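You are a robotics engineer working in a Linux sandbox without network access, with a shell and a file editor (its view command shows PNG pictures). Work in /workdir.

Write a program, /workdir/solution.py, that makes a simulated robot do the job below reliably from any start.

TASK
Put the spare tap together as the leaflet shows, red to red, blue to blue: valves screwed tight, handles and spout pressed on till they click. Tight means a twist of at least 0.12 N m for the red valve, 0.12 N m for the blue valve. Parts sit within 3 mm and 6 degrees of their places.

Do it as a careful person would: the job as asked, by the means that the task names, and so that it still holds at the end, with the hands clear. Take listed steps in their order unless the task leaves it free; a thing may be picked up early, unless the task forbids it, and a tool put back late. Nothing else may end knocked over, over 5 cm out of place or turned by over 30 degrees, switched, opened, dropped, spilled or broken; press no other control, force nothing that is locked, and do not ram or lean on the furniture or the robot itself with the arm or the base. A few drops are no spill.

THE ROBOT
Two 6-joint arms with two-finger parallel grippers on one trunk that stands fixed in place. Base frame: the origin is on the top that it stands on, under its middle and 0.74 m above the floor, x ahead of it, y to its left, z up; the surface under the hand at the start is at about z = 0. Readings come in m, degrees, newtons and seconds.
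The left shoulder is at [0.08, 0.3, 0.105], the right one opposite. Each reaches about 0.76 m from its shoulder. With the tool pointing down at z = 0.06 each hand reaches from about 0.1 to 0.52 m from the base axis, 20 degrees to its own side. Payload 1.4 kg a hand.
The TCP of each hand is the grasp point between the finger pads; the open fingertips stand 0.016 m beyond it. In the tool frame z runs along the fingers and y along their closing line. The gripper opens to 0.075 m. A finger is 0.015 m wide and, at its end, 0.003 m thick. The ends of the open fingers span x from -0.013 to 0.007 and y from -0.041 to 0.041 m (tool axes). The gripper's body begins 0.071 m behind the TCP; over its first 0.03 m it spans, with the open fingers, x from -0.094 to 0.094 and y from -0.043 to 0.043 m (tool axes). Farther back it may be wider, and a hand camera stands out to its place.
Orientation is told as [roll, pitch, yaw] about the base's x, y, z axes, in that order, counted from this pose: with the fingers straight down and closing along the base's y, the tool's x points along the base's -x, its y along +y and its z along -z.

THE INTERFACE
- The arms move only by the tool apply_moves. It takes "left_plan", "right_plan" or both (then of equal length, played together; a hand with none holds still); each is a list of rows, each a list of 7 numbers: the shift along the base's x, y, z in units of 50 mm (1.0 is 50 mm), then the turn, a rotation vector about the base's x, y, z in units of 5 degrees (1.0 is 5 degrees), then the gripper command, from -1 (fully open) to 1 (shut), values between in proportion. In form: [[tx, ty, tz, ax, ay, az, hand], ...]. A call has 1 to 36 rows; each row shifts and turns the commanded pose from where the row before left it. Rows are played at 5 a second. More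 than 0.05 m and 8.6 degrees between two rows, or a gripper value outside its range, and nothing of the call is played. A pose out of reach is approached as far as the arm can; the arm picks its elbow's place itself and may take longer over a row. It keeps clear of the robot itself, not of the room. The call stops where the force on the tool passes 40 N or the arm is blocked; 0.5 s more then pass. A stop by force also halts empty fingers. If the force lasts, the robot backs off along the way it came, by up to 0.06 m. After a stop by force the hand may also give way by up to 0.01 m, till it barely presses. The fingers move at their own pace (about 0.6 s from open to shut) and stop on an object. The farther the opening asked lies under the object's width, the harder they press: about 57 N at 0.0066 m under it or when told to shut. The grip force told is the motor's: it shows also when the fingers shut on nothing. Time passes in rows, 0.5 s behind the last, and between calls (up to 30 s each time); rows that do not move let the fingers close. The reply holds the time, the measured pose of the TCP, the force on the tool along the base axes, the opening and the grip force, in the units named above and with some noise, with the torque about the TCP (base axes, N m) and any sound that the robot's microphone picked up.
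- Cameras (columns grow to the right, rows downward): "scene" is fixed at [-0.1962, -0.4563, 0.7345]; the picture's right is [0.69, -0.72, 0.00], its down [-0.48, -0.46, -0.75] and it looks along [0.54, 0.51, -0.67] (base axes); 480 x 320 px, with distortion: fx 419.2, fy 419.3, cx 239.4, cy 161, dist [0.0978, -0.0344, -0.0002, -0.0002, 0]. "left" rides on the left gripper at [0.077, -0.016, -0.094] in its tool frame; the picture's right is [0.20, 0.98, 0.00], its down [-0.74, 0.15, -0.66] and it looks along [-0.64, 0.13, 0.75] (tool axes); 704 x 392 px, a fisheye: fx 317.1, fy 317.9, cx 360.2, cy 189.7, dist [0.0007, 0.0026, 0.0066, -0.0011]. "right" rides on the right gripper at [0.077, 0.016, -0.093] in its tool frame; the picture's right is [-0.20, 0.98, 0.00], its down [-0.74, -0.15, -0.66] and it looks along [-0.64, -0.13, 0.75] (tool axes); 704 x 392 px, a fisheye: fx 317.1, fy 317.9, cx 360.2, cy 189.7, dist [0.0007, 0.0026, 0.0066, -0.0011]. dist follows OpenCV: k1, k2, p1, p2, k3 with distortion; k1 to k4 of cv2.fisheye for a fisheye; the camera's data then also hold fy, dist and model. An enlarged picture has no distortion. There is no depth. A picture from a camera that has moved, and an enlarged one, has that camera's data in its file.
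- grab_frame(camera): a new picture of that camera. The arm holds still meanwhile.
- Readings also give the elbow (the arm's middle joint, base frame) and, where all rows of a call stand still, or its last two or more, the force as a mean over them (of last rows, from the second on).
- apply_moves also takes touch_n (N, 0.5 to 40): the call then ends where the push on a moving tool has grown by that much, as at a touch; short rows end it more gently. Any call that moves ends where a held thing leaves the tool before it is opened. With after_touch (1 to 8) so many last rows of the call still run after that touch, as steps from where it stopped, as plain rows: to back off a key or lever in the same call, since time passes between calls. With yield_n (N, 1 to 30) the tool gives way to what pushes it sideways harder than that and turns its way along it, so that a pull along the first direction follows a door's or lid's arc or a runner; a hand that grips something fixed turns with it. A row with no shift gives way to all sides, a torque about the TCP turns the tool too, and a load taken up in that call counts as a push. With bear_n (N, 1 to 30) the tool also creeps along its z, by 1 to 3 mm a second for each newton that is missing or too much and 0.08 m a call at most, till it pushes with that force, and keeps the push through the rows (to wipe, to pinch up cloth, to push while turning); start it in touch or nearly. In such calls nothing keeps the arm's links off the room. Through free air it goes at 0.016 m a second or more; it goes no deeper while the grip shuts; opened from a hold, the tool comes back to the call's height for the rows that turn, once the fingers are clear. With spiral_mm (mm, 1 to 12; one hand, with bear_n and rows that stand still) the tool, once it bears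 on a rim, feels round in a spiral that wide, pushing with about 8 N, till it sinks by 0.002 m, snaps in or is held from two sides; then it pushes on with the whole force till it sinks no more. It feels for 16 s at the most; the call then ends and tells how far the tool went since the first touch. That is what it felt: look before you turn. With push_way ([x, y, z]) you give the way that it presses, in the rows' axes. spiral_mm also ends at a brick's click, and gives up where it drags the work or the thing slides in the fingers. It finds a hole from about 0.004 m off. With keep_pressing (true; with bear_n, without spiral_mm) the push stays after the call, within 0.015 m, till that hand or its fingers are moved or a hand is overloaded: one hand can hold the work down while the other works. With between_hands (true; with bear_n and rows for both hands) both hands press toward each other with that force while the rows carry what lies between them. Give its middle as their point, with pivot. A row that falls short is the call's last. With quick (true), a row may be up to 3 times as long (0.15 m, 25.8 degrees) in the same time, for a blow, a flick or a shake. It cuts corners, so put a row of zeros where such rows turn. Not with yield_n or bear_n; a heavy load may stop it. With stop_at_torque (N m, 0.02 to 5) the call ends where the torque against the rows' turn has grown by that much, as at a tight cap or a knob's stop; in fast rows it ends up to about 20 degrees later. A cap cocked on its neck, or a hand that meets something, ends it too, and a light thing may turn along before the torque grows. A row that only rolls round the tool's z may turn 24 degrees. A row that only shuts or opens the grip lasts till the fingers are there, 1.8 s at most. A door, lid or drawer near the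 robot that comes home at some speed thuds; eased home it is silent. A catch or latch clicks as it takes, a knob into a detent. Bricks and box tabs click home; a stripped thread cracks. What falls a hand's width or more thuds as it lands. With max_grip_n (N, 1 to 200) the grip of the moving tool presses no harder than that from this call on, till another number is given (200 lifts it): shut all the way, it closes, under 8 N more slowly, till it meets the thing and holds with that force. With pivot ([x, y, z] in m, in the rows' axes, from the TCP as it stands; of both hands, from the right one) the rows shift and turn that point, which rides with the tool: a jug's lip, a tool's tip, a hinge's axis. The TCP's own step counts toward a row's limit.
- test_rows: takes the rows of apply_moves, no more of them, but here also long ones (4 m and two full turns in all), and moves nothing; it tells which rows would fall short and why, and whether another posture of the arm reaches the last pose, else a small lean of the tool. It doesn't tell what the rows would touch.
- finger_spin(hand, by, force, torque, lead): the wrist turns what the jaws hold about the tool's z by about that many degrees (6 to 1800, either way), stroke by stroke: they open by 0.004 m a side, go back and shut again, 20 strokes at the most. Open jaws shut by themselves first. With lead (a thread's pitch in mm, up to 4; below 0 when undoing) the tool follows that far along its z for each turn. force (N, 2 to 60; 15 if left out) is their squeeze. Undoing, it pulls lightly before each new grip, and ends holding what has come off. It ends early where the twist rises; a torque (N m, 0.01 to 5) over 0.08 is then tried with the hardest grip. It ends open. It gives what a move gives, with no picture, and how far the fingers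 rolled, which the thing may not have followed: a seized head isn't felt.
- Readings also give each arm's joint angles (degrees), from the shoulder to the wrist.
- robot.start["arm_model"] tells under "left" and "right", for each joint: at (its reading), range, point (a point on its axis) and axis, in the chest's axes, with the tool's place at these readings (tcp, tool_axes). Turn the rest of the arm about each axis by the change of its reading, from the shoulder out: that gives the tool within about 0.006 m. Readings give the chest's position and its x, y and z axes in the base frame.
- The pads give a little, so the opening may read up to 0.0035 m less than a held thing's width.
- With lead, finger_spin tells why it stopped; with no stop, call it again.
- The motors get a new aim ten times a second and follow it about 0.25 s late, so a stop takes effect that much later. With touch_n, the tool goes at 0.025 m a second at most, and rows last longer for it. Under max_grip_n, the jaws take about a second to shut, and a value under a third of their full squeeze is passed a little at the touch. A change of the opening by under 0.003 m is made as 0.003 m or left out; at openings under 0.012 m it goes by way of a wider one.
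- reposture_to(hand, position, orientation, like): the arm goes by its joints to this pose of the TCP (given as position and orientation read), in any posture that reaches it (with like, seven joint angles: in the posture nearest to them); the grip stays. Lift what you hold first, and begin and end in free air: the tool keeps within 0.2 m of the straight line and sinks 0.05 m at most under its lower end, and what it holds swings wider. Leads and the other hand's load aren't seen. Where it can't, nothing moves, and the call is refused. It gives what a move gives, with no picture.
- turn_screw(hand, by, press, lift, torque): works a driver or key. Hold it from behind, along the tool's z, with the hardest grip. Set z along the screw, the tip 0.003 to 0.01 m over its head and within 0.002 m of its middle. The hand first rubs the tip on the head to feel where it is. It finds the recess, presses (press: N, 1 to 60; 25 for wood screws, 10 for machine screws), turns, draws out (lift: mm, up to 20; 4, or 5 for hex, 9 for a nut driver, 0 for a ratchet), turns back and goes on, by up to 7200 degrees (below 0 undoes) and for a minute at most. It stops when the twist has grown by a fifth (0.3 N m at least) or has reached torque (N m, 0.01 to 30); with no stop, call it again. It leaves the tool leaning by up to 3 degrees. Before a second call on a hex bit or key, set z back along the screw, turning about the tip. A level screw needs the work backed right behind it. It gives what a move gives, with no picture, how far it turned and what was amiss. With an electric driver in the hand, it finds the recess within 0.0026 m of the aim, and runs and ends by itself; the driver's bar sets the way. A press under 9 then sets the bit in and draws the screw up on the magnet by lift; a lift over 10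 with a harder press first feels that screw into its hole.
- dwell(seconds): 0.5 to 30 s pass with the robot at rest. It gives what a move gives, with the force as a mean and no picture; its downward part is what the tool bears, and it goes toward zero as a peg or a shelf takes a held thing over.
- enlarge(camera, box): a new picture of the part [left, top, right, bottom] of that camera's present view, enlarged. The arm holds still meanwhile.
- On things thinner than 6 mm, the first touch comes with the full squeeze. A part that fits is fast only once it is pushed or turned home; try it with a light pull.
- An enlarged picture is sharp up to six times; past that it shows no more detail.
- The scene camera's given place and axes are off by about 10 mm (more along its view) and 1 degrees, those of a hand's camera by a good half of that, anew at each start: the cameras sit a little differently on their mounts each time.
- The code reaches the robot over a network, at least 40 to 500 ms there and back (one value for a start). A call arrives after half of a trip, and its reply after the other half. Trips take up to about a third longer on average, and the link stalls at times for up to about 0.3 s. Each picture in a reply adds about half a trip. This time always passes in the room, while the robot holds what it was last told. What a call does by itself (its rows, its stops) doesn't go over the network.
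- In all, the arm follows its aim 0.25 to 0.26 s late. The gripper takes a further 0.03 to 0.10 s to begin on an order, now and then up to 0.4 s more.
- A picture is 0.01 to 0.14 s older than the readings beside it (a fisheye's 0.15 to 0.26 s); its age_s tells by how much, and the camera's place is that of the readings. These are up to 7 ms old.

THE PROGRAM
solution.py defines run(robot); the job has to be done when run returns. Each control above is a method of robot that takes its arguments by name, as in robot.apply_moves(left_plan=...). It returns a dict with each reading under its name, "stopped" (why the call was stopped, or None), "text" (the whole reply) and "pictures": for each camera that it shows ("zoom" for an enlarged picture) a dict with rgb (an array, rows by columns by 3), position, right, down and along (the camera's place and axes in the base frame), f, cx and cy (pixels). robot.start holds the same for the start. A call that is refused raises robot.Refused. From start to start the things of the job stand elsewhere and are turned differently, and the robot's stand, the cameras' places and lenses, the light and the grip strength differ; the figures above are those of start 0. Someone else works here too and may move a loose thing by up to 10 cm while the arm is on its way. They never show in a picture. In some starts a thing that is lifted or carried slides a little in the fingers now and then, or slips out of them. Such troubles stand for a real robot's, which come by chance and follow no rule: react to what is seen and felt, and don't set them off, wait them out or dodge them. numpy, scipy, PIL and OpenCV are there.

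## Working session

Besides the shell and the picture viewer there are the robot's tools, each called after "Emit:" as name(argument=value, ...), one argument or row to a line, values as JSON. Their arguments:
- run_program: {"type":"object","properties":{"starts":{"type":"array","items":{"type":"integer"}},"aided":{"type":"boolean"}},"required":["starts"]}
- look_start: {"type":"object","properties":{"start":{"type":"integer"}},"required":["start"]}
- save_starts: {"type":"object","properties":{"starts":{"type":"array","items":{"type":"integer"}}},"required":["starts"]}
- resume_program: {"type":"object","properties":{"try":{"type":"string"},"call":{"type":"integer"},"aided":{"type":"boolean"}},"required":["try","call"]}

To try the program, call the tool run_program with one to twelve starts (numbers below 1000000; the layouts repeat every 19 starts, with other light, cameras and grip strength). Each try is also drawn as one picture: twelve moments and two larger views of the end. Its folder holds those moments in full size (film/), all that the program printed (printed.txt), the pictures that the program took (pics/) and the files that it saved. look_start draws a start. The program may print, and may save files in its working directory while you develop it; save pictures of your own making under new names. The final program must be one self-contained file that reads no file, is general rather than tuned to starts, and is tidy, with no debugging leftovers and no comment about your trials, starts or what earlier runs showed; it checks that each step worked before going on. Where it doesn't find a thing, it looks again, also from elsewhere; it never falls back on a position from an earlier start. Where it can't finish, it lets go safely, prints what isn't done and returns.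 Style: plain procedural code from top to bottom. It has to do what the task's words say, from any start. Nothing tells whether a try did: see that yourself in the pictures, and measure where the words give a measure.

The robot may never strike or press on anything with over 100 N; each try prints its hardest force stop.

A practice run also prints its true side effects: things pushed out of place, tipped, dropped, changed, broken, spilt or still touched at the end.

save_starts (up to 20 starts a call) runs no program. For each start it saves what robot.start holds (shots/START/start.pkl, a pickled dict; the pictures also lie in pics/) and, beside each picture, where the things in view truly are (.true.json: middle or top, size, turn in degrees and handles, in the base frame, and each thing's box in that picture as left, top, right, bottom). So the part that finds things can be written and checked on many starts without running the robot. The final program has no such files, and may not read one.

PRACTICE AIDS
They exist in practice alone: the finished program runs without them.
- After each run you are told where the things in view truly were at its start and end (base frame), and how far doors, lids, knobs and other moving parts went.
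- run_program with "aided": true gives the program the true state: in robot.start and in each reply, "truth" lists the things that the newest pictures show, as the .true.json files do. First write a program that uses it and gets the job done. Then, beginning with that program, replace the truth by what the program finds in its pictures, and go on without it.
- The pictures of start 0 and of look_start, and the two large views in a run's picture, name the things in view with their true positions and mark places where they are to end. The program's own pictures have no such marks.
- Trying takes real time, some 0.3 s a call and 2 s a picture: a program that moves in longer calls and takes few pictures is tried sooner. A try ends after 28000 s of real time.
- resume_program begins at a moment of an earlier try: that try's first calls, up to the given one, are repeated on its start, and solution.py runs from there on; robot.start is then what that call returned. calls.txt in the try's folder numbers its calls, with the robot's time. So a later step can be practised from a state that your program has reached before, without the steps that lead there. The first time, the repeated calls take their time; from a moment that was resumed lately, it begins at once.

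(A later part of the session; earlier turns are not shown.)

```bash
cd /workdir && cat src/a_geom.py src/b_models.py src/b_parts.py
```

```text
from itertools import product

import cv2
import numpy as np
from scipy.optimize import least_squares
from scipy.spatial.transform import Rotation

MM = 1e-3
DEG = np.pi / 180
UP = np.array([0.0, 0.0, 1.0])
HANDS = ("left", "right")
SIDE = {"left": 1.0, "right": -1.0}
inv = np.linalg.inv
norm = np.linalg.norm


class Trouble(Exception):
    """A step did not work out."""


# ---------------------------------------------------------------- frames

def unit(v):
    v = np.asarray(v, float)
    return v / (norm(v, axis=-1, keepdims=True) + 1e-12)


def rot(v):
    return Rotation.from_rotvec(np.asarray(v, float)).as_matrix()


def rvec(R):
    return Rotation.from_matrix(R).as_rotvec()


def about(axis, angle):
    """Rotations about x, y or z (0, 1, 2) for any array of angles."""
    angle = np.asarray(angle, float)
    i, j = (axis + 1) % 3, (axis + 2) % 3
    R = np.zeros(angle.shape + (3, 3))
    R[..., axis, axis] = 1
    R[..., i, i] = R[..., j, j] = np.cos(angle)
    R[..., j, i] = np.sin(angle)
    R[..., i, j] = -np.sin(angle)
    return R


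def frame(p=(0, 0, 0), R=np.eye(3)):
    p, R = np.asarray(p, float), np.asarray(R, float)
    T = np.zeros(np.broadcast_shapes(p.shape[:-1], R.shape[:-2]) + (4, 4))
    T[..., :3, :3], T[..., :3, 3], T[..., 3, 3] = R, p, 1
    return T


def flat(x, y, yaw=0.0, z=0.0):
    return frame(np.stack(np.broadcast_arrays(x, y, z), -1), about(2, yaw))


def apply(T, X):
    X = np.asarray(X, float)
    if T.ndim == 2:
        return X @ T[:3, :3].T + T[:3, 3]
    return X @ np.swapaxes(T[..., :3, :3], -1, -2) + T[..., None, :3, 3]


def twist(x):
    return frame(x[:3], rot(x[3:]))


def untwist(T):
    return np.concatenate([T[..., :3, 3], rvec(T[..., :3, :3])], -1)


def shifted(T, d):
    return frame(T[..., :3, 3] + d, T[..., :3, :3])


def raised(T, height):
    return shifted(T, UP * height)


def yaw_of(T):
    return np.arctan2(T[..., 1, 0], T[..., 0, 0])


def wrap(angle, period=2 * np.pi):
    return (angle + period / 2) % period - period / 2


def swing(a, b):
    """The smallest rotation that takes direction a to direction b."""
    axis = np.cross(unit(a), unit(b))
    return rot(unit(axis) * np.arctan2(norm(axis), unit(a) @ unit(b)))


def angle_between(a, b):
    return np.arccos(np.clip((unit(a) * unit(b)).sum(-1), -1, 1))


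# ---------------------------------------------------------------- cameras

def camera_of(picture):
    u, _, vt = np.linalg.svd(np.array([picture["right"], picture["down"], picture["along"]], float).T)
    return {"T": frame(picture["position"], u @ vt), "rgb": np.asarray(picture["rgb"]),
            "f": np.array([picture["f"], picture.get("fy", picture["f"])]),
            "c": np.array([picture["cx"], picture["cy"]]),
            "fisheye": picture.get("model") == "fisheye",
            "dist": np.array(picture.get("dist", [0] * 4), float)}


def stretch(cam, t):
    k, s = cam["dist"], t * t
    if cam["fisheye"]:
        return 1 + s * (k[0] + s * (k[1] + s * (k[2] + s * k[3])))
    s = np.minimum(s, 1.5)
    return 1 + s * (k[0] + s * k[1])


def project(cam, X):
    Y = (X - cam["T"][:3, 3]) @ cam["T"][:3, :3]
    r = np.hypot(Y[..., 0], Y[..., 1]) + 1e-12
    t = np.arctan2(r, Y[..., 2]) if cam["fisheye"] else r / np.maximum(Y[..., 2], 1e-4)
    return Y[..., :2] * (t * stretch(cam, t) / r)[..., None] * cam["f"] + cam["c"]


def rays(cam, uv):
    m = (np.asarray(uv, float) - cam["c"]) / cam["f"]
    d = t = norm(m, axis=-1) + 1e-12
    for _ in range(6):
        t = d / stretch(cam, t)
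    t = t if cam["fisheye"] else np.arctan(t)
    return np.concatenate([m * (np.sin(t) / d)[..., None], np.cos(t)[..., None]], -1) @ cam["T"][:3, :3].T


def on_level(cam, uv, z):
    eye, r = cam["T"][:3, 3], rays(cam, uv)
    return eye + r * ((z - eye[2]) / np.minimum(r[..., 2], -1e-3))[..., None]


# ---------------------------------------------------------------- shapes (drawn in mm)

def lathe(at, profile, rings=None, R=np.eye(3)):
    """A turned solid from (radius, height) pairs; rings are the circles that show as edges."""
    return {"kind": "lathe", "T": frame(np.array(at) * MM, R), "profile": np.array(profile, float) * MM,
            "rings": np.array(profile if rings is None else rings, float).reshape(-1, 2) * MM}


def box(at, half, R=np.eye(3)):
    return {"kind": "box", "T": frame(np.array(at) * MM, R), "half": np.array(half, float) * MM}


def wire(points):
    return {"kind": "wire", "T": np.eye(4), "points": np.array(points, float) * MM}


def bow(at, radius, tube):
    """The upper half of a ring that stands in the x-z plane."""
    return {"kind": "bow", "T": frame(np.array(at) * MM), "radius": radius * MM, "tube": tube * MM}


def placed(model, T):
    return [{**solid, "T": T @ solid["T"]} for solid in model]


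def inside(model, X, skin=0.3 * MM):
    hit = np.zeros(X.shape[:-1], bool)
    for solid in model:
        Y = (X - solid["T"][:3, 3]) @ solid["T"][:3, :3]
        x, y, z = np.moveaxis(Y, -1, 0)
        if solid["kind"] == "box":
            hit |= (np.abs(Y) < solid["half"] - skin).all(-1)
        elif solid["kind"] == "lathe":
            r, h = solid["profile"].T
            hit |= (z > h[0] + skin) & (z < h[-1] - skin) & (np.hypot(x, y) < np.interp(z, h, r) - skin)
        elif solid["kind"] == "bow":
            hit |= (z > 0) & (np.hypot(np.hypot(x, z) - solid["radius"], y) < solid["tube"] - skin)
    return hit


def outline(model, eye, step):
    """Points and directions of all creases and silhouettes as seen from eye, hidden ones too."""
    points, ways = [], []

    def add(T, X, D):
        points.append(apply(T, X))
        ways.append(np.broadcast_to(D, X.shape) @ T[:3, :3].T)

    def line(T, a, b):
        n = max(1, round(norm(b - a) / step))
        add(T, a + (b - a) * (np.arange(n)[:, None] + 0.5) / n, unit(b - a))

    for solid in model:
        T = solid["T"]
        e = (eye - T[:3, 3]) @ T[:3, :3]
        if solid["kind"] == "box":
            for k in range(3):
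                for corner in ((1, 1, 1), (1, 1, -1), (1, -1, 1), (1, -1, -1)):
                    a = np.roll(corner, k) * solid["half"]
                    line(T, a, a * np.roll((-1, 1, 1), k))
        elif solid["kind"] == "wire":
            for a, b in zip(solid["points"][:-1], solid["points"][1:]):
                line(T, a, b)
        elif solid["kind"] == "bow":
            a = np.linspace(0, np.pi, max(8, int(np.pi * solid["radius"] / step)))
            middle = np.c_[np.cos(a), 0 * a, np.sin(a)] * solid["radius"]
            along = np.c_[-np.sin(a), 0 * a, np.cos(a)]
            across = np.cross(along, e - middle)
            toward = np.cross(unit(across), along)
            lean = np.minimum(solid["tube"] / norm(across, axis=1, keepdims=True), 1)
            for s in (-1, 1):
                add(T, middle + solid["tube"] * (s * unit(across) * np.sqrt(1 - lean ** 2) + toward * lean), along)
        else:
            for r, z in solid["rings"]:
                a = np.linspace(0, 2 * np.pi, max(8, int(2 * np.pi * r / step)), endpoint=False)
                add(T, np.c_[r * np.cos(a), r * np.sin(a), 0 * a + z], np.c_[-np.sin(a), np.cos(a), 0 * a])
            for (r0, z0), (r1, z1) in zip(solid["profile"][:-1], solid["profile"][1:]):
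                c = (r0 + (r1 - r0) / max(z1 - z0, 1e-6) * (e[2] - z0)) / (np.hypot(e[0], e[1]) + 1e-9)
                if z1 - z0 > 2 * MM and abs(c) < 1:
                    for a in np.arctan2(e[1], e[0]) + np.array([-1, 1]) * np.arccos(c):
                        line(T, about(2, a) @ [r0, 0, z0], about(2, a) @ [r1, 0, z1])
    return np.vstack(points), np.vstack(ways)


SIGHT_STEPS = np.r_[0.8, 1.5, np.arange(2.5, 20, 1.5), np.arange(20, 60, 3), np.arange(60, 170, 7)] * MM


def in_sight(model, X, eye, steps=SIGHT_STEPS):
    return ~inside(model, X[:, None] + unit(eye - X)[:, None] * steps[:, None]).any(1)


def finger_edges(hand, gap):
    """The edges of the two fingers that stand out in the hand's own camera."""
    edges = []
    for s in (-1, 1):
        points = [(7.8, 20.8, -48.7), (7.4, 6.25, -12.8), (6, 2.1, 16), (6, 0, 16)]
        if gap > 0.01 and gap / 2 + s * SIDE[hand] * 0.016 > 0.012:
            points += [(-5.8, 0, 17), (-24.8, 0.3, -5), (-46.6, 1.8, -30)]
        edges.append(wire([(x, s * (y + gap / MM / 2), z) for x, y, z in points]))
    return edges


def tap_model(g):
    m = [box((0, 0, g['H'] / 2), (g['W'], g['L'], g['H'] / 2))]
    for a in (-1, 1):
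        for b in (-1, 1):
            m.append(lathe((a * g['sx'], b * g['sy'], g['H']), [(g['sr'], 0), (g['sr'], g['sh'])], [(g['sr'], g['sh'])]))
        m.append(lathe((0, a * g['py'], 0), [(g['f0'], g['H']), (g['f0'], g['fz']), (g['f1'], g['fh']), (g['pr'], g['fh'] + .01), (g['pr'], g['ph'])],
                       [(g['f0'], g['fz']), (g['f1'], g['fh']), (g['pr'], g['ph']), (g['hr'], g['ph']), (g['pr'] + .2, g['b0']), (g['pr'] + .2, g['b1'])]))
    m.append(lathe((0, 0, 0), [(g['cr'], g['cz']), (g['cr'], g['ch'])], [(g['cr'], g['ch']), (g['chr'], g['ch'])]))
    m.append(lathe((0, 0, g['tz']), [(g['tr'], -g['py']), (g['tr'], g['py'])], [], about(0, 90 * DEG)))
    return m
TAP_G = dict(L=135, W=45, H=21.5, sx=32, sy=122.2, sr=4.37, sh=1.77, py=78, pr=20.0, ph=74.0, hr=10.1, cr=16, ch=80.0, chr=7.54, f0=27, fz=24.7, f1=23.9, fh=29.3, b0=59.7, b1=68.5, tz=45.1, tr=9.8, cz=30)
TAP = tap_model(TAP_G)

TAP_BOARD = np.array([45, 135, 21.5]) * MM
def valve_model(g):
    return [lathe((0, 0, 0), [(g['r0'], 0), (g['r0'], g['z0'])], [(g['r0'], 0)]),
            lathe((0, 0, 0), [(g['r1'], g['z0']), (g['r1'], g['z1'])], [(g['r1'], g['z0'])]),
            lathe((0, 0, 0), [(g['r2'], g['z1']), (g['r2'], g['z2'])]),
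            lathe((0, 0, 0), [(g['r3'], g['z2']), (g['r3'], g['z3'])], [(g['r3'], g['z3'])]),
            lathe((0, 0, 0), [(g['r4'], g['z3']), (g['r4'], g['z4'])], [(g['r4'], g['z4'])]),
            lathe((0, 0, 0), [(g['r5'], g['z4']), (g['r5'], g['z5'])], [(g['r5'], g['z5'])])]
VALVE_G = dict(r0=8.2, z0=5, r1=9.5, z1=16.5, r2=13.5, z2=19, r3=10.8, z3=34.5, r4=8.5, z4=37, r5=3.3, z5=62)
VALVE = valve_model(VALVE_G)
def shroud_model(g):
    return [lathe((0, 0, 0), [(g['r0'], 0), (g['r1'], g['z1']), (g['r2'], g['z2']), (g['hr'], g['h'])], [(g['r0'], 0), (g['r2'], g['z2']), (g['hr'], g['h'])])]
SHROUD_G = dict(r0=19.5, r1=18.5, z1=14, r2=15.7, z2=24, hr=5.3, h=27)
SHROUD = shroud_model(SHROUD_G)
def handle_model(g):
    m = [lathe((0, 0, 0), [(g['r0'], 0), (g['r0'], g['z0']), (g['r1'], g['z0'] + .01), (g['r1'], g['z1'])], [(g['r0'], g['z0'])]),
         lathe((0, 0, 0), [(g['r2'], g['z1']), (g['r2'], g['z2'])], [(g['r2'], g['z2'])]),
         lathe((0, 0, 0), [(g['r3'], g['z2']), (g['r3'], g['h'])], [(g['r3'], g['h'] - 1)])]
    for k in range(4):
        m.append(lathe((0, 0, g['az']), [(g['a0'], 10), (g['a1'], g['l1']), (g['a2'], g['l2']), (g['a3'], g['l3'])], [(g['a3'], g['l3'])], about(2, k * 90 * DEG) @ about(1, 90 * DEG)))
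    return m
HANDLE_G = dict(r0=11, z0=2, r1=5, z1=13, r2=10.5, z2=24.5, r3=8.5, h=27, az=19, a0=3.6, a1=3.4, l1=18, a2=4.8, l2=24, a3=3, l3=28.3)
HANDLE = handle_model(HANDLE_G)
def spout_model(g):
    return [lathe((0, 0, 0), [(g['sr'], -g['sl']), (g['sr'], 0)], [(g['sr'], -g['sl'])]),
            lathe((0, 0, 0), [(g['cr'], 0), (g['cr'], g['ch'])]),
            lathe((0, 0, 0), [(g['t'], g['ch']), (g['t'], g['z'])], []),
            bow((g['R'], 0, g['z']), g['R'], g['t']),
            lathe((2 * g['R'], 0, 0), [(g['t'], g['a1']), (g['t'], g['z'])], []),
            lathe((2 * g['R'], 0, 0), [(g['ar'], g['a0']), (g['ar'], g['a1'])])]
SPOUT_G = dict(sr=7, sl=21, cr=14, ch=3, t=9, z=83, R=50.5, ar=10.5, a0=60, a1=68)
SPOUT = spout_model(SPOUT_G)
def holder_model(g):
    return [box((0, 0, 13.5), (100, 40, 13.5))] + [lathe((x, 0, 26.9), [(g['r'], 0), (g['r'], .1)], [(g['r'], .1)]) for x in (g['x1'], g['x2'])]
HOLDER_G = dict(r=9, x1=5, x2=70)
HOLDER = holder_model(HOLDER_G)
FILTER_BLOCK = [box((0, 0, 12.5), (75, 35, 12.5))]
def leaflet_model(g):
    return [wire([(0, -g['w'], g['z0']), (0, g['w'], g['z0']), (g['d'], g['w'], g['h']), (g['d'], -g['w'], g['h']), (0, -g['w'], g['z0'])])]
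LEAFLET_G = dict(w=209, d=150, h=263, z0=4)
LEAFLET = leaflet_model(LEAFLET_G)
```

```bash
cd /workdir && cat src/c_vision.py src/d_arm.py
```

```text
# ---------------------------------------------------------------- fitting shapes to pictures

def prepare(cam, cast=None):
    """Adds log brightness and colour, the colours counted from the table's grey unless their cast is given."""
    L = np.log(cv2.GaussianBlur(cam["rgb"].astype(np.float32), (0, 0), 0.7) + 12)
    red, yellow = L[..., 0] - L[..., 1], L[..., 1] - L[..., 2]
    v, u = np.mgrid[:L.shape[0], :L.shape[1]]
    cam["blind"] = np.hypot(u - cam["c"][0], v - cam["c"][1]) > (1.09 * cam["f"][0] if cam["fisheye"] else 1e4)
    cam["hidden"] = cam["blind"]
    if cast is None:
        X = on_level(cam, np.dstack([u, v])[::6, ::6], 0)
        table = (np.abs(X[..., 0] - 0.22) < 0.26) & (np.abs(X[..., 1]) < 0.65) & (v[::6, ::6] < 0.6 * len(v))
        grey = (np.abs(red) < 0.3) & (np.abs(yellow) < 0.25) & ~cam["blind"]
        pick = grey[::6, ::6] & (table | (table.sum() < 300))
        cast = [np.median(channel[::6, ::6][pick]) if pick.any() else 0 for channel in (red, yellow)]
    cam.update(cast=cast, red=red - cast[0], yellow=yellow - cast[1], light=L.mean(2))
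    cam["features"] = np.dstack([cam["light"], 1.4 * cam["red"], 1.6 * cam["yellow"]])
    return cam


def sample(image, uv):
    uv = np.asarray(uv, np.float32)
    pts = uv.reshape(-1, 2)
    pts = np.pad(pts, ((0, -len(pts) % 512 + 512), (0, 0))).reshape(-1, 512, 2)
    out = cv2.remap(np.asarray(image, np.float32), pts, None, cv2.INTER_LINEAR, borderMode=cv2.BORDER_REPLICATE)
    return out.reshape(-1, *image.shape[2:])[:uv.size // 2].reshape(uv.shape[:-1] + image.shape[2:])


def shows(cam, uv):
    h, w = cam["hidden"].shape
    u, v = np.clip(uv[..., 0], 0, w - 1).round().astype(int), np.clip(uv[..., 1], 0, h - 1).round().astype(int)
    return (u > 2) & (u < w - 3) & (v > 2) & (v < h - 3) & ~cam["hidden"][v, u]


def hull_mask(cam, X, grow=0):
    """The pixels that the convex hull of some points covers."""
    mask = np.zeros(cam["hidden"].shape, np.uint8)
    X = X[unit(X - cam["T"][:3, 3]) @ cam["T"][:3, 2] > 0.1]
    if len(X) > 2:
        hull = cv2.convexHull(np.clip(project(cam, X), -9000, 9000).round().astype(np.int32))
        cv2.fillConvexPoly(mask, hull, 1)
        if grow:
            cv2.polylines(mask, [hull], True, 1, 2 * int(grow) + 1)
    return mask > 0


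def model_mask(cam, model, T, grow=2):
    mask = np.zeros(cam["hidden"].shape, bool)
    eye = apply(inv(T), cam["T"][:3, 3])
    for solid in model:
        X = apply(T, outline([solid], eye, 0.004)[0]) if solid["kind"] != "lathe" or len(solid["rings"]) else None
        if solid["kind"] == "lathe":
            X = apply(T, outline([{**solid, "rings": solid["profile"]}], eye, 0.003)[0])
        if solid["kind"] == "bow":
            X = X.reshape(2, -1, 3)
            for k in range(0, X.shape[1] - 1, 4):
                mask |= hull_mask(cam, X[:, k:k + 6].reshape(-1, 3), grow)
        else:
            mask |= hull_mask(cam, X, grow)
    return mask


def hand_mask(cam, tool, gap):
    tip = [(6.5, 0, 16.5), (6.5, 2.5, 16.5), (-6, 0, 17.3), (-6, 2.5, 17), (7.6, 6.5, -13), (7.6, 0, -13), (-32, 0.5, -13)]
    root = [(7.6, 6.5, -13), (7.6, 0, -13), (-32, 0.5, -13), (8, 21.5, -49), (7, 25.5, -56), (7, 25.5, -69),
            (7, 1, -69), (-75, 2, -60), (-75, 25, -69)]
    mask = np.zeros(cam["hidden"].shape, bool)
    for s in (-1, 1):
        for points in (tip, root):
            mask |= hull_mask(cam, apply(tool, (np.array(points) * MM + [0, gap / 2, 0]) * [1, s, 1]), 3)
    for y in np.arange(-66, 66, 12):
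        corners = [(x, y + d, z) for x in (8, -30) for d in (0, 12) for z in (-59, -85)]
        mask |= hull_mask(cam, apply(tool, np.array(corners) * MM), 3)
    return mask


def edges_in(cam, model, T, pixels=4):
    eye = apply(inv(T), cam["T"][:3, 3])
    X, D = outline(model, eye, pixels * norm(eye) / cam["f"][0])
    ok = shows(cam, project(cam, apply(T, X)))
    ok[ok] = in_sight(model, X[ok], eye)
    ok[ok] = in_sight(cam.get("screen", ()), apply(T, X[ok]), cam["T"][:3, 3], SIGHT_STEPS[2:])
    return X[ok], D[ok]


def with_normals(cam, T, X, D):
    uv = project(cam, apply(T, X))
    t = unit(project(cam, apply(T, X + D * 1e-4)) - uv)
    return uv, np.stack([-t[..., 1], t[..., 0]], -1)


def nearest_edges(cam, uv, n, sigma):
    """For each point, the offset along its normal to the likeliest edge, and a weight from 0 to 1."""
    reach = np.ceil(2.5 * sigma) + 2
    s = np.arange(-reach, reach + 0.01, 0.5)
    line = uv[:, None] + n[:, None] * s[:, None]
    profile = sum(sample(cam["features"], line + k * n[:, None, ::-1] * [1, -1]) for k in (-1.2, 0, 1.2)) / 3
    G = norm(profile[:, 2:] - profile[:, :-2], axis=-1) * shows(cam, line[:, 1:-1])
    a, b, c = G[:, :-2], G[:, 1:-1], G[:, 2:]
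    w = (b >= a) * (b > c) * (a > 0) * (c > 0) * b ** 2 / (b ** 2 + 0.06 ** 2) * np.exp(-0.5 * (s[2:-2] / sigma) ** 2)
    best = np.arange(len(w)), w.argmax(1)
    fine = 0.25 * (a - c) / np.minimum(a - 2 * b + c, -1e-9)
    return s[2:-2][best[1]] + np.clip(fine[best], -0.5, 0.5), w[best]


def fit(cams, model, T, spread, sigmas=(5, 3.5, 2.5, 1.5, 1.1), prior=None):
    """Moves a shape till its edges lie on those in the pictures.

    spread is how far it may shift along and turn about its own axes from the prior pose.
    Gives the pose, the share of its edges that were found, and the information matrix of the pose."""
    prior, stiff = T if prior is None else prior, 1 / np.array(spread, float) ** 2
    for sigma in sigmas:
        seen = [(cam, *edges_in(cam, model, T)) for cam in cams]
        for _ in range(3):
            H, g, weights = np.zeros((6, 6)), np.zeros(6), [np.zeros(3)]
            for cam, X, D in seen:
                if len(X) < 3:
                    continue
                uv, n = with_normals(cam, T, X, D)
                d, w = nearest_edges(cam, uv, n, sigma)
                J = ((project(cam, apply(T @ NUDGES, X)) - uv) * n).sum(-1) / 1e-5
                H += J * w @ J.T / sigma ** 2
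                g += J * w @ d / sigma ** 2
                weights.append(w)
            T = T @ twist(np.linalg.solve(H + np.diag(stiff), g - stiff * untwist(inv(prior) @ T)))
    return T, np.concatenate(weights).mean(), H


NUDGES = np.array([twist(x) for x in np.eye(6) * 1e-5])


def edge_field(cam, blur):
    """Edge directions as doubled angles, their lengths near 1 on a clear edge."""
    if ("field", blur) not in cam:
        F = cv2.GaussianBlur(cam["features"], (0, 0), blur)
        gx, gy = cv2.Sobel(F, -1, 1, 0) / 8, cv2.Sobel(F, -1, 0, 1) / 8
        xx, xy, yy = (gx * gx).sum(2), (gx * gy).sum(2), (gy * gy).sum(2)
        cam["field", blur] = np.dstack([xx - yy, 2 * xy]) / (xx + yy + (0.05 / (0.5 + blur)) ** 2)[..., None]
    return cam["field", blur]


def edge_scores(cam, uv, n, blur):
    field = sample(edge_field(cam, blur), uv)
    return (field[..., 0] * (n[..., 0] ** 2 - n[..., 1] ** 2) + field[..., 1] * 2 * n[..., 0] * n[..., 1]) * shows(cam, uv)


def slide(cam, model, T, reach):
    """How well a shape's edges agree at best, and its pose then, turned about the camera by up to reach pixels."""
    X, D = edges_in(cam, model, T, 4)
    if len(X) < 8:
        return 0.0, T
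    uv, n = with_normals(cam, T, X, D)
    steps = np.arange(-reach, reach + 1, 2.0)
    shifts = np.stack(np.meshgrid(steps, steps), -1).reshape(-1, 2)
    score = edge_scores(cam, uv + shifts[:, None], n, 1.5).mean(1) - 0.05 * (shifts ** 2).sum(1) / reach ** 2
    R = swing(*rays(cam, uv.mean(0) + np.array([[0, 0], shifts[score.argmax()]])))
    return score.max() * len(X) / (len(X) + 6), frame(cam["T"][:3, 3] - R @ cam["T"][:3, 3], R) @ T


# ---------------------------------------------------------------- finding things

GRID = np.array([-0.06, -0.86]), np.array([0.70, 0.90])


def from_above(cam, image, z, cell):
    """An image spread over the level z, zero where the camera doesn't see it, and the cells' places."""
    x, y = np.meshgrid(*(np.arange(a, b, cell) for a, b in zip(*GRID)), indexing="ij")
    X = np.dstack([x, y, 0 * x + z])
    uv = project(cam, X)
    return sample(image, uv) * (shows(cam, uv) & (unit(X - cam["T"][:3, 3])[..., 2] < -0.4)), X


def is_wood(cam):
    return (cam["yellow"] > 0.2) & (cam["yellow"] < 0.65) & (cam["red"] > 0.1) & (cam["red"] < 0.6)


def boards(cam, half, z, count):
    """The likeliest poses of a wooden board of that size whose top is at z."""
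    cell = 0.005
    wood, X = from_above(cam, is_wood(cam) * 2.0 - 1, z, cell)
    offsets = np.stack(np.meshgrid(*[np.arange(-33, 34) * cell] * 2, indexing="ij"), -1)
    yaws, scores = np.arange(-90, 90, 5) * DEG, []
    for yaw in yaws:
        out = (np.abs(offsets @ about(2, yaw)[:2, :2]) - half).max(-1)
        kernel = ((out < 0) - 0.6 * ((out > 0.004) & (out < 0.02))) / (out < 0).sum()
        scores.append(cv2.filter2D(wood + 0.4 * np.abs(wood), -1, kernel, borderType=cv2.BORDER_CONSTANT))
    scores, found = np.array(scores), []
    for _ in range(count):
        k, i, j = np.unravel_index(scores.argmax(), scores.shape)
        if scores[k, i, j] > 0.3:
            found.append(flat(*X[i, j, :2], yaws[k]))
        scores[:, norm(X - X[i, j], axis=-1) < 0.05] = 0
    return found


ANY_POSE = [0.03] * 3 + [6 * DEG] * 3


def fit_anyhow(cam, model, T, reach=24):
    T, _, _ = fit([cam], model, slide(cam, model, T, reach)[1], [0.02] * 3 + [4 * DEG] * 3, (7, 5, 3.5))
    return fit([cam], model, T, ANY_POSE, (3.5, 2.5, 1.5, 1.1))


# ---------------------------------------------------------------- the arms

DOWN = np.diag([-1.0, 1.0, -1.0])
UPPER_ARM, FOREARM, FOREARM_BEND, WRIST_LINK = 0.264, 0.2523, 13.75 * DEG, 0.074
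WRIST_TO_TCP = np.array([0.0436, 0.0, 0.1665])
# Joints: heading, shoulder, elbow, wrist pitch, wrist sway, roll.
LOWEST = np.array([-140, -60, 22, -86, -84, -116]) * DEG
HIGHEST = np.array([140, 110, 160, 87, 84, 116]) * DEG
OPEN = 0.075


def arm_base(hand):
    return np.array([0.06, 0.3 * SIDE[hand], 0.0])


def chain(hand, q):
    """Shoulder, elbow, wrist pitch joint and tool frame for any array of postures."""
    heading, a, b, c, sway, roll = np.moveaxis(q, -1, 0)
    out = np.stack([np.cos(heading), np.sin(heading), 0 * heading], -1)

    def link(length, lean):
        return length * (out * np.sin(lean)[..., None] + UP * np.cos(lean)[..., None])

    shoulder = arm_base(hand) + 0.02 * out + 0.105 * UP
    elbow = shoulder + link(UPPER_ARM, a)
    wrist = elbow + link(FOREARM, a + b - FOREARM_BEND)
    R = about(2, heading) @ about(1, a + b + c - np.pi) @ about(0, sway) @ DOWN @ about(2, roll)
    return shoulder, elbow, wrist, frame(wrist + link(WRIST_LINK, a + b + c) + R @ WRIST_TO_TCP, R)


def forward(hand, q):
    return chain(hand, q)[3]


def inverse(hand, T):
    """Postures for any array of tool frames; the elbow comes out straight where they are too far."""
    R = T[..., :3, :3]
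    W = T[..., :3, 3] - R @ WRIST_TO_TCP - arm_base(hand)
    heading = np.arctan2(W[..., 1], W[..., 0])
    A = about(2, -heading) @ R
    x, z = A[..., 0], A[..., 2]
    lean = wrap(np.arctan2(z[..., 0], z[..., 2]) - 2.0) + 2.0
    u = np.hypot(W[..., 0], W[..., 1]) - 0.02 - WRIST_LINK * np.sin(lean)
    v = W[..., 2] - 0.105 - WRIST_LINK * np.cos(lean)
    bend = np.arccos(np.clip((u * u + v * v - UPPER_ARM ** 2 - FOREARM ** 2) / (2 * UPPER_ARM * FOREARM), -1, 1))
    a = np.arctan2(u, v) - np.arctan2(FOREARM * np.sin(bend), UPPER_ARM + FOREARM * np.cos(bend))
    x0 = -about(1, lean - np.pi)[..., 0]
    roll = np.arctan2((np.cross(x0, x) * z).sum(-1), (x0 * x).sum(-1))
    b = bend + FOREARM_BEND
    return np.stack([heading, a, b, lean - a - b, np.arcsin(np.clip(z[..., 1], -1, 1)), roll], -1)


def joint_room(q):
    return np.minimum(q - LOWEST, HIGHEST - q).min(-1)


# ---------------------------------------------------------------- keeping clear

# Balls (x, y, z, radius in mm) that fill a finger, y from its pad, and the rest of the hand.
FINGER_BALLS = np.array([
    (4.5, 1.2, 15, 1.5), (-4.5, 1.2, 15.5, 1.5), (4.5, 2, 8, 2.2), (-3, 2, 8, 2.2), (-11, 2, 8, 2.2),
    (4, 2.5, 0, 3), (-7, 2.5, 0, 3), (-18, 2.5, 0, 3), (3, 3.5, -12, 4), (-12, 3.5, -12, 4), (-27, 3.5, -12, 4),
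    (0, 6, -26, 7), (-18, 6, -26, 7), (-36, 6, -26, 7), (-3, 9, -41, 10), (-26, 9, -41, 10), (-48, 9, -41, 10),
    (-5, 12, -59, 13), (-31, 12, -59, 13), (-57, 12, -59, 13), (-83, 12, -61, 13)]) * MM
BODY_BALLS = np.array(
    [(x, y, -77, 15) for x in (-7, -44, -81) for y in (-30, 0, 30)]
    + [(-82, 0, -97, 18), (-44, 0, -100, 31), (-44, 0, -132, 33), (-44, 0, -168, 40)]) * MM
CAMERA_BALLS = np.array([(5, 3, -116, 9), (25, 6, -112, 9), (45, 10, -108, 9), (64, 13, -104, 9), (85, 17, -100, 21)]) * MM


def hand_balls(hand, gap, load=None):
    """Balls round a hand and its load, the roomier the farther they are from the grasp point."""
    finger = FINGER_BALLS + [0, gap / 2, 0, 0]
    balls = np.vstack([finger, finger * [1, -1, 1, 1], BODY_BALLS, CAMERA_BALLS * [1, -SIDE[hand], 1, 1]])
    balls[:, 3] += 0.03 * np.maximum(-balls[:, 2], 0)
    return balls if load is None else np.vstack([balls, load])


def link_balls(shoulder, elbow, wrist):
    t = np.linspace(0, 1, 6)[:, None]
    upper = shoulder[..., None, :] * (1 - t) + elbow[..., None, :] * t
    fore = elbow[..., None, :] * (1 - t[1:]) + wrist[..., None, :] * t[1:]
    return np.concatenate([upper, fore], -2), np.array([50, 40, 36, 36, 40, 48, 52, 48, 42, 40, 42]) * MM


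def block(T, half, round_by=0.0, padding=0.0):
    """An obstacle: a box, rounded about its z and padded all over; with no half width it is a cylinder."""
    return inv(T), np.array(half, float), round_by, padding, T[:3, 3], norm(half) + round_by + padding


def drum(T, radius, bottom, top):
    return block(T @ frame([0, 0, (bottom + top) / 2 * MM]), (0, 0, (top - bottom) / 2 * MM), radius * MM)


def rod(a, b, radius):
    return block(frame((a + b) / 2, swing(UP, b - a + 1e-6)), (0, 0, norm(b - a) / 2), 0.0, radius)


def room_to(blocks, X, radii):
    """The smallest distance from balls to the obstacles, for each leading index of X; 0.1 stands for far."""
    room = np.full(X.shape[:-2], 0.1)
    low, high = X.reshape(-1, 3).min(0), X.reshape(-1, 3).max(0)
    for to_local, half, round_by, padding, centre, size in blocks:
        if norm(centre - np.clip(centre, low, high)) > size + 0.08:
            continue
        d = np.abs(X @ to_local[:3, :3].T + to_local[:3, 3]) - half
        x, y, z = d[..., 0], d[..., 1], d[..., 2]
        r = np.sqrt(np.maximum(x, 0) ** 2 + np.maximum(y, 0) ** 2) + np.minimum(np.maximum(x, y), 0) - round_by
        d = np.sqrt(np.maximum(r, 0) ** 2 + np.maximum(z, 0) ** 2) + np.minimum(np.maximum(r, z), 0)
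        room = np.minimum(room, (d - radii).min(-1) - padding)
    return room


def clearance(arm, q, balls, blocks, at_table=False):
    """How far a hand and its arm are from the obstacles and the table; at_table lets the fingers come down to it."""
    hand = arm["hand"]
    shoulder, elbow, wrist, T = chain(hand, q + deflection(hand, arm["errors"], q, 0))
    X = apply(T @ twist(arm["errors"][11:]), balls[:, :3])
    links, radii = link_balls(shoulder, elbow, wrist)
    room = np.minimum(room_to(blocks, X, balls[:, 3]), room_to(blocks, links[..., 2:, :], radii[2:]))
    far = balls[:, 2] < -0.035
    room = np.minimum(room, (X[..., 2] - balls[:, 3])[..., far | (not at_table)].min(-1))
    big = balls[:, 3] > 0.012
    own = np.concatenate([links[..., :7, :], shoulder[..., None, :] * [1, 1, 0.4]], -2)
    gaps = norm(X[..., big, None, :] - own[..., None, :, :], axis=-1) - balls[big, 3, None] - np.r_[radii[:7], 0.055]
    return np.minimum(room, np.where(gaps.min((-1, -2)) > 0.005, 1.0, -0.01))


def between(q0, q1, step=3 * DEG):
    return np.linspace(q0, q1, int(np.abs(q1 - q0).max() / step) + 2)


def find_path(arm, q0, q1, balls, blocks, margin=0.025):
    """Postures to pass through from q0 to q1: straight if that is clear, else by two growing trees."""
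    hand, ends = arm["hand"], np.array([q0, q1])
    places = forward(hand, ends)[:, :3, 3]
    at_ends = clearance(arm, ends, balls, blocks)
    at_ends = np.minimum(0.75 * at_ends, at_ends - 0.002)

    def clear(a, b):
        q = between(a, b)
        away = norm(forward(hand, q)[:, None, :3, 3] - places, axis=-1)
        return (clearance(arm, q, balls, blocks) > np.minimum((at_ends + 0.12 * away).min(1), margin)).all()

    if clear(q0, q1):
        return [q0, q1]
    rng = np.random.default_rng(0)
    trees = [[[q0]], [[q1]]]
    for trial in range(700):
        spread = min(0.15 + trial / 400, 0.8) * np.array([0.6, 1, 1, 1.2, 1, 1])
        aim = q0 + (q1 - q0) * rng.random() + rng.normal(size=6) * spread - np.array([0, 0.7, 0.5, 0, 0, 0]) * spread
        aim = np.clip(aim, LOWEST, HIGHEST)
        reached = []
        for tree in trees:
            branch = min(tree, key=lambda b: norm(b[-1] - aim))
            for part in (1, 0.3):
                q = branch[-1] + (aim - branch[-1]) * part
                if clear(branch[-1], q):
                    tree.append(branch + [q])
                    if part == 1:
                        reached.append(tree[-1])
                    break
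        if len(reached) == 2:
            path, short = reached[0] + reached[1][-2::-1], [q0]
            while len(path) > 1:
                k = next(k for k in range(len(path) - 1, 0, -1) if k == 1 or clear(path[0], path[k]))
                path = path[k:]
                short.append(path[0])
            return short
    raise Trouble(f"no clear way for the {hand} arm")


def rows_through(frames, grip, step=0.045, turn=8.2 * DEG):
    """Rows for apply_moves that lead through a close sequence of tool frames."""
    cost = [max(norm(b[:3, 3] - a[:3, 3]) / step, norm(rvec(b[:3, :3] @ a[:3, :3].T)) / turn) + 1e-6
            for a, b in zip(frames[:-1], frames[1:])]
    total = np.r_[0, np.cumsum(cost)]
    rows, last = [], frames[0]
    for s in np.linspace(0, total[-1], int(np.ceil(total[-1])) + 1)[1:]:
        k = min(np.searchsorted(total, s), len(cost)) - 1
        a, b, t = frames[k], frames[k + 1], (s - total[k]) / cost[k]
        T = frame(a[:3, 3] + t * (b[:3, 3] - a[:3, 3]), rot(t * rvec(b[:3, :3] @ a[:3, :3].T)) @ a[:3, :3])
        rows.append([*((T[:3, 3] - last[:3, 3]) / 0.05), *(rvec(T[:3, :3] @ last[:3, :3].T) / (5 * DEG)), grip])
        last = T
    return [[float(v) for v in row] for row in rows]
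```

```bash
cd /workdir && cat src/e_calib.py src/f_find.py
```

```text
# ---------------------------------------------------------------- where the hands truly are

# An arm's errors: joint zeros (6), sag per N m (4), play in the joints (1), seat of the hand (6).
USUAL_ERRORS = np.r_[[0] * 6, 0.11, 0.22, 0.3, 0.0, 0.1, [0] * 6] * DEG
ERROR_SPREAD = np.r_[np.array([1, 1, 1.5, 2, 1.5, 1.5, 0.04, 0.12, 0.3, 0.5, 0.12]) * DEG, [1.2 * MM] * 3, [0.4 * DEG] * 3]
SIGHTING_NOISE = np.diag(np.r_[[0.8 * MM] * 3, [0.15 * DEG] * 3] ** 2)


def weight_torques(hand, q):
    """Roughly what the arm's own weight puts on its shoulder, elbow, wrist pitch and wrist sway."""
    shoulder, elbow, wrist, T = chain(hand, q)
    sway = T[..., :3, 3] - T[..., :3, :3] @ WRIST_TO_TCP
    grip = T[..., :3, 3] + T[..., :3, :3] @ [-0.03, 0, -0.11]
    masses = [((shoulder + elbow) / 2, 1.2), ((elbow + wrist) / 2, 1.0), ((wrist + sway) / 2, 0.45), (grip, 1.0)]
    plane = about(2, q[..., 0]) @ about(1, q[..., 1:4].sum(-1) - np.pi)
    joints = [(shoulder, plane[..., 1]), (elbow, plane[..., 1]), (wrist, plane[..., 1]), (sway, plane[..., 0])]
    return np.stack([sum((np.cross(at - point, -9.8 * mass * UP) * axis).sum(-1) for at, mass in masses[k:])
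                     for k, (point, axis) in enumerate(joints)], -1)


def deflection(hand, errors, q, slack):
    sag = np.zeros(q.shape)
    sag[..., 1:5] = errors[6:10] * weight_torques(hand, q)
    return errors[:6] + sag - errors[10] * slack


def true_tool(hand, errors, q, slack):
    return forward(hand, q + deflection(hand, errors, q, slack)) @ twist(errors[11:])


def motor_posture(arm, T):
    """What the motors have to read for the hand to be truly at T, play left aside."""
    q = inverse(arm["hand"], T @ inv(twist(arm["errors"][11:])))
    guess = q - deflection(arm["hand"], arm["errors"], q, 0)
    return q - deflection(arm["hand"], arm["errors"], guess, 0)


def camera_mount(hand, cams):
    """The camera's true seat on the hand, from the open fingers in pictures whose poses are in the tool frame."""
    model = finger_edges(hand, OPEN)
    X, D = edges_in(cams[0], model, np.eye(4), 7)
    n = with_normals(cams[0], np.eye(4), X, D)[1]
    steps = np.arange(-24, 24.1, 1.2) * MM
    shifts = np.stack(np.meshgrid(steps, steps, steps), -1).reshape(-1, 3)
    shifts = shifts[norm(shifts, axis=1) < 0.03]
    uv = project(cams[0], X + shifts[:, None])
    score = np.mean([edge_scores(cam, uv, n, 1.5).mean(1) for cam in cams], 0) - 100 * (shifts ** 2).sum(1)
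    T = frame(shifts[score.argmax()])
    T = fit(cams, model, T, [0.01] * 3 + [0.4 * DEG] * 3, (3, 2, 1.5, 1.1), prior=np.eye(4))[0]
    return inv(T) @ cams[0]["T"]


def note_sighting(job, cam, T, H):
    arm = job["arms"][cam["hand"]]
    weight = np.linalg.cholesky(inv(inv(0.3 * H + np.eye(6)) + SIGHTING_NOISE)).T
    arm["sightings"].append((cam["q"], cam["slack"], inv(T) @ cam["tool"], weight))


def calibrate(job):
    """Finds the tap's place and both arms' errors that explain all sightings of the tap."""
    arms, n = list(job["arms"].values()), len(USUAL_ERRORS)
    seen = [[np.array(column) for column in zip(*arm["sightings"])] for arm in arms]

    def misfits(x):
        out = [x[3:]]
        for arm, sightings, scaled in zip(arms, seen, x[3:].reshape(2, n)):
            if sightings:
                q, slack, tool_from_tap, weight = sightings
                tool = true_tool(arm["hand"], USUAL_ERRORS + scaled * ERROR_SPREAD, q, slack)
                misfit = weight @ untwist(tool_from_tap @ inv(tool) @ flat(*x[:3]))[..., None]
                out.append((misfit / (1 + (misfit ** 2).sum(1, keepdims=True) / 20) ** 0.4).ravel())
        return np.concatenate(out)

    x = np.r_[job["tap"][:2, 3], yaw_of(job["tap"]), np.ravel([(a["errors"] - USUAL_ERRORS) / ERROR_SPREAD for a in arms])]
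    x = least_squares(misfits, x, x_scale=np.r_[0.01, 0.01, 0.02, np.ones(2 * n)], max_nfev=25, ftol=1e-4).x
    change, job["tap"] = flat(*x[:3]) @ inv(job["tap"]), flat(*x[:3])
    for poses in (job["parts"], job["things"]):
        poses.update({name: change @ T for name, T in poses.items()})
    for arm, scaled in zip(arms, x[3:].reshape(2, n)):
        arm["errors"] = USUAL_ERRORS + scaled * ERROR_SPREAD


def aim_camera(job, cam):
    """Sets a picture's pose by the best present knowledge of its arm."""
    arm = job["arms"][cam["hand"]]
    cam["tool"] = true_tool(cam["hand"], arm["errors"], cam["q"], cam["slack"])
    cam["T"] = cam["tool"] @ arm["mount"]
    cam["hidden"] = cam["blind"] | hand_mask(cam, cam["tool"], cam["gap"])
    return cam


def stands_level(T, within=0.04):
    return abs(T[2, 3]) < within and angle_between(T[:3, 2], UP) < within * 4


def in_view(cam, model, T):
    """The share of a shape's edges that lie in the picture."""
    X = outline(model, apply(inv(T), cam["T"][:3, 3]), 0.004)[0]
    return shows(cam, project(cam, apply(T, X))).mean()


def find_tap(job, cams):
    """Finds the tap in the pictures and calibrates the arms by it."""
    tried = []
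    for cam in cams:
        for T in boards(cam, TAP_BOARD[:2], TAP_BOARD[2], 3):
            if in_view(cam, TAP, T) > 0.6:
                T, quality, _ = fit_anyhow(cam, TAP, T)
                if stands_level(T):
                    tried.append((quality, T))
    if not tried or max(quality for quality, _ in tried) < 0.5:
        raise Trouble("the tap isn't in sight")
    quality, T = max(tried, key=lambda found: found[0])
    job["tap"] = flat(*T[:2, 3], wrap(yaw_of(T), np.pi))
    for reach, share in ((50, 0.9), (24, 0.8)):
        for arm in job["arms"].values():
            arm["sightings"] = []
        for cam in cams:
            if in_view(cam, TAP, job["tap"]) > 0.4:
                T, found, H = fit_anyhow(cam, TAP, job["tap"], reach)
                if found > share * min(quality, 0.65):
                    note_sighting(job, cam, T, H)
        calibrate(job)
        for cam in cams:
            aim_camera(job, cam)


# ---------------------------------------------------------------- finding the loose things

def tint(cam, colour):
    """How much each pixel looks like brass, red or blue, from 0 to 1."""
    if colour not in cam:
        red, yellow = cam["red"], cam["yellow"]
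        value = {"brass": (yellow - 0.5) / 0.25, "red": (red - 0.3 - 0.5 * np.maximum(yellow, 0)) / 0.25,
                 "blue": (-yellow - 0.4 * red - 0.12) / 0.25}[colour]
        cam[colour] = np.clip(value, 0, 1) * ~cam["blind"]
    return cam[colour]


def blobs(cam, mask, z, smallest, largest):
    """Middles at height z of the patches in a mask whose area (square mm) is within the limits."""
    _, _, stats, middles = cv2.connectedComponentsWithStats((mask & ~cam["hidden"]).astype(np.uint8))
    X = on_level(cam, middles[1:], z)
    area = stats[1:, cv2.CC_STAT_AREA] * (norm(X - cam["T"][:3, 3], axis=1) / cam["f"][0] / MM) ** 2
    return [p for p in X[(area > smallest) & (area < largest)] if on_free_table(cam, p)]


def on_free_table(cam, p):
    u, v = np.clip(project(cam, p).round().astype(int), 0, np.array(cam["hidden"].shape[::-1]) - 1)
    return (GRID[0] < p[:2]).all() and (p[:2] < GRID[1]).all() and unit(p - cam["T"][:3, 3])[2] < -0.35 \
        and not cam["taken"][v, u]


def mark_taken(job, cam):
    """Notes the pixels in which no loose part is to be expected: the leaflet and the robot's feet."""
    cam["taken"] = np.zeros(cam["hidden"].shape, bool)
    if "leaflet" in job["things"]:
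        cam["taken"] |= model_mask(cam, LEAFLET, job["things"]["leaflet"], 0)
    cam["taken"] |= model_mask(cam, [lathe((0, 0, 0), [(55, 0), (55, 70)]), lathe((0, 0, 0), [(25, 0), (25, 400)])], np.eye(4))
    for hand in HANDS:
        cam["taken"] |= model_mask(cam, [box((0, 0, 0), (42, 105, 3)), box((0, 0, 60), (42, 45, 60))], frame(arm_base(hand)))


def on_its_side(x, y, yaw, lean=6 * DEG):
    """A valve that lies with its middle at x, y and its stem toward yaw."""
    return flat(x, y, yaw, 0.012) @ frame(R=about(1, 90 * DEG + lean)) @ frame([0, 0, -0.031])


def on_table(T, z=0.0):
    return flat(*T[:2, 3], yaw_of(T), z)


def valves_in(cam):
    body = [(0, y, z) for y in (-6, 0, 6) for z in (9, 16, 23, 30)] + [(0, 0, z) for z in range(41, 61, 3)]
    beside = [(0, y, z) for y in (-9, 9) for z in (46, 52, 58)] + [(0, y, z) for y in (-17, 17) for z in (8, 28)]
    points = np.array(body + beside + [(0, 0, -6), (0, 0, 68)]) * MM
    weights = np.r_[np.ones(len(body)), -np.ones(len(beside) + 2)] / len(body)
    marks = np.array([(x, y, z) for x in (-6, 0) for y in (-6, 0, 6) for z in (1, 3, 36)]) * MM
    shifts, yaws = np.arange(-14, 15, 2) * MM, np.arange(0, 360, 10) * DEG
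    brass = cv2.morphologyEx((tint(cam, "brass") > 0.5).astype(np.uint8), cv2.MORPH_CLOSE, np.ones((3, 3))) > 0
    found = []
    for p in blobs(cam, brass, 0.012, 150, 1500):
        T = on_its_side(*np.meshgrid(p[0] + shifts, p[1] + shifts, yaws)).reshape(-1, 4, 4)
        score = sample(tint(cam, "brass"), project(cam, apply(T, points))) @ weights
        at_marks = project(cam, apply(T, marks))
        marked = {colour: sample(tint(cam, colour), at_marks).mean(1) for colour in COLOURS}
        k = (score + 0.5 * np.maximum(*marked.values())).argmax()
        colour = max(COLOURS, key=lambda c: marked[c][k])
        if score[k] > 0.45:
            found.append({"T": T[k], "colour": colour, "score": score[k] * min(1.0, 0.2 + 4 * marked[colour][k])})
    return found


def handles_in(cam):
    found = []
    for colour in COLOURS:
        for p in blobs(cam, tint(cam, colour) > 0.5, 0.026, 90, 330):
            around = project(cam, p + 0.016 * about(2, np.arange(0, 360, 15) * DEG)[..., 0])
            if sample(tint(cam, "brass") + tint(cam, colour), around).mean() < 0.06:
                score, T = max((slide(cam, HANDLE, flat(*p[:2], yaw), 2) for yaw in np.arange(0, 90, 9) * DEG),
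                               key=lambda pair: pair[0])
                found.append({"T": on_table(T), "colour": colour, "score": 0.4 + score})
    return found


def shrouds_in(cam):
    """Looks for the dark hole in a shroud's top, with bare grey table round about."""
    circle = about(2, np.arange(0, 360, 22.5) * DEG)[..., 0]
    width = int(0.016 * cam["f"][0] / max(cam["T"][2, 3] - 0.027, 0.05)) | 1
    light = cv2.GaussianBlur(cam["light"], (0, 0), width / 14)
    hollow = cv2.morphologyEx(light, cv2.MORPH_BLACKHAT, cv2.getStructuringElement(cv2.MORPH_ELLIPSE, (width, width)))
    v, u = np.nonzero((hollow > 0.25) & (light == cv2.erode(light, np.ones((5, 5)))) & ~cam["hidden"])
    steps = np.arange(-3, 4) * MM
    nearby = np.stack(np.meshgrid(steps, steps, 0), -1).reshape(-1, 1, 3)
    found = []
    for p in on_level(cam, np.c_[u, v], 0.027):
        if not on_free_table(cam, p):
            continue
        hole, top = (sample(cam["light"], project(cam, p + nearby + r * circle)) for r in (0.003, 0.008))
        contrast = np.percentile(top, 30, axis=1) - hole.mean(1)
        p = p + nearby[contrast.argmax(), 0]
        around = project(cam, np.vstack([p + r * circle for r in (0.011, 0.03, 0.04)]))
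        light, red, yellow = (sample(cam[name], around) for name in ("light", "red", "yellow"))
        grey = (np.abs(red) < 0.12) & (np.abs(yellow) < 0.15)
        even = np.abs(light[16:] - np.median(light[16:])) < 0.25
        if contrast.max() > 0.2 and grey[:16].mean() > 0.7 and (grey[16:] & even).mean() > 0.5:
            score, T = slide(cam, SHROUD, flat(*p[:2]), 2)
            found.append({"T": flat(*p[:2]), "colour": None, "score": min(contrast.max(), 0.6) + score})
    return [one for one in found if one is max((other for other in found if apart(one["T"], other["T"]) < 0.02),
                                               key=lambda other: other["score"])]


def apart(A, B):
    return norm(A[:3, 3] - B[:3, 3])


FINDERS = {"valve": valves_in, "handle": handles_in, "shroud": shrouds_in}
MIDDLES = {"valve": frame([0, 0, 0.031]), "handle": frame([0, 0, 0.014]), "shroud": frame([0, 0, 0.014])}
COLOURS = ("red", "blue")


def agreed(job, cams, kind):
    """The things of one kind on which the pictures agree, the surest first."""
    seen = [{**one, "at": one["T"] @ MIDDLES[kind]} for cam in cams for one in FINDERS[kind](cam)]
    seen = [one for one in seen if room_to(fixtures(job), one["at"][None, :3, 3], 0.0) > 0]
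    found = []
    while seen:
        best = max(seen, key=lambda one: one["score"])
        same = [one for one in seen if apart(one["at"], best["at"]) < 0.025]
        seen = [one for one in seen if apart(one["at"], best["at"]) >= 0.025]
        views = sum(shows(cam, project(cam, best["at"][:3, 3] + 0.02 * np.r_[np.eye(3), -np.eye(3)])).all()
                    and on_free_table(cam, best["at"][:3, 3]) for cam in cams)
        votes = sum(one["score"] for one in same if one["colour"] == best["colour"])
        middle = np.average([one["at"][:3, 3] for one in same], 0, [one["score"] ** 2 for one in same])
        found.append({**best, "T": shifted(best["T"], middle - best["at"][:3, 3]),
                      "score": votes / (max(views, len(same)) + 1) ** 0.7})
    return sorted(found, key=lambda one: -one["score"])


def find_board(job, cams, model):
    """The pose of a wooden block other than the tap's board, or None."""
    half, tried = model[0]["half"], []
    for cam in cams:
        for T in boards(cam, half[:2], 2 * half[2], 3):
            if room_to(fixtures(job), raised(T, 0.01)[None, :3, 3], 0.0) > 0.02 and on_free_table(cam, T[:3, 3]):
                for turn in (0, np.pi)[:len(model)]:
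                    fitted, quality, _ = fit([cam], model, T @ flat(0, 0, turn), ON_TABLE, (7, 5, 3, 1.5))
                    tried.append((quality * in_view(cam, model, fitted) ** 0.5, on_table(fitted)))
    scores = [sum(q ** 4 for q, B in tried if apart(A, B) < 0.015) * quality for quality, A in tried]
    return tried[np.argmax(scores)][1] if tried and tried[np.argmax(scores)][0] > 0.5 else None


ON_TABLE = [0.02, 0.02, 0.003, 0.7 * DEG, 0.7 * DEG, 8 * DEG]


def find_leaflet(cams):
    """The pose of the leaflet's easel: paper that is lighter and warmer than what lies round it."""
    rim = [(0, y, 0, 1) for y in np.linspace(-0.19, 0.19, 10)]
    rim += [(s, side * 0.209, -side, 0) for side in (-1, 1) for s in np.linspace(0.02, 0.2, 6)]
    slope = np.array([0.5, 0, 0.866])
    edge, inward = (np.array([s * slope + [0, y, 0] for s, y in pairs])
                    for pairs in ([r[:2] for r in rim], [(r[3], r[2]) for r in rim]))
    T = flat(*np.meshgrid(np.arange(0.36, 0.58, 0.008), np.arange(-0.45, 0.5, 0.008), np.arange(-9, 10, 3) * DEG)).reshape(-1, 4, 4)
    score = 0
    for cam in cams:
        paper = cv2.dilate(cam["light"] + 2 * np.minimum(cam["yellow"], 0.12), np.ones((3, 3)))
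        a, b = (project(cam, apply(T, edge + s * inward)) for s in (0.008, -0.012))
        score += (np.clip(sample(paper, a) - sample(paper, b), -0.3, 0.3) * (shows(cam, a) & shows(cam, b))).sum(1)
    return on_table(fit(cams, LEAFLET, T[score.argmax()], ON_TABLE, (7, 5, 3))[0])


def find_spout(cams, holder):
    """The spout that stands in the hole at one end of its holder."""
    poses = [holder @ flat(x, 0, yaw, 0.027) for x in (-0.07, 0.07) for yaw in np.arange(0, 360, 10) * DEG]
    cams = [cam for cam in cams if in_view(cam, HOLDER, holder) > 0.4]
    scores = [sum(slide(cam, SPOUT, T, 6)[0] ** 2 for cam in cams) for T in poses]
    T, quality, _ = fit(cams, SPOUT, poses[np.argmax(scores)], [0.005, 0.005, 0.002, 2 * DEG, 2 * DEG, 8 * DEG], (5, 3.5, 2.5))
    return T, quality


def fixtures(job):
    """Obstacles for the tap, the holder and the other job's kit."""
    things, blocks = job["things"], [block(job["tap"], TAP_BOARD)]
    if "holder" in things:
        blocks.append(block(things["holder"], (0.1, 0.04, 0.027)))
    if "kit" in things:
        blocks += [block(things["kit"] @ flat(*at), half) for at, half in KIT]
    return blocks


KIT = [((0, 0), (0.075, 0.035, 0.027)), ((-0.04, 0), (0.012, 0.012, 0.063)), ((-0.13, 0), (0.016, 0.016, 0.023)),
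       ((0.027, -0.032, 60 * DEG), (0.046, 0.013, 0.17)), ((0.05, 0.375), (0.21, 0.3, 0.105)), ((0.25, 0.26), (0.12, 0.3, 0.27))]
```

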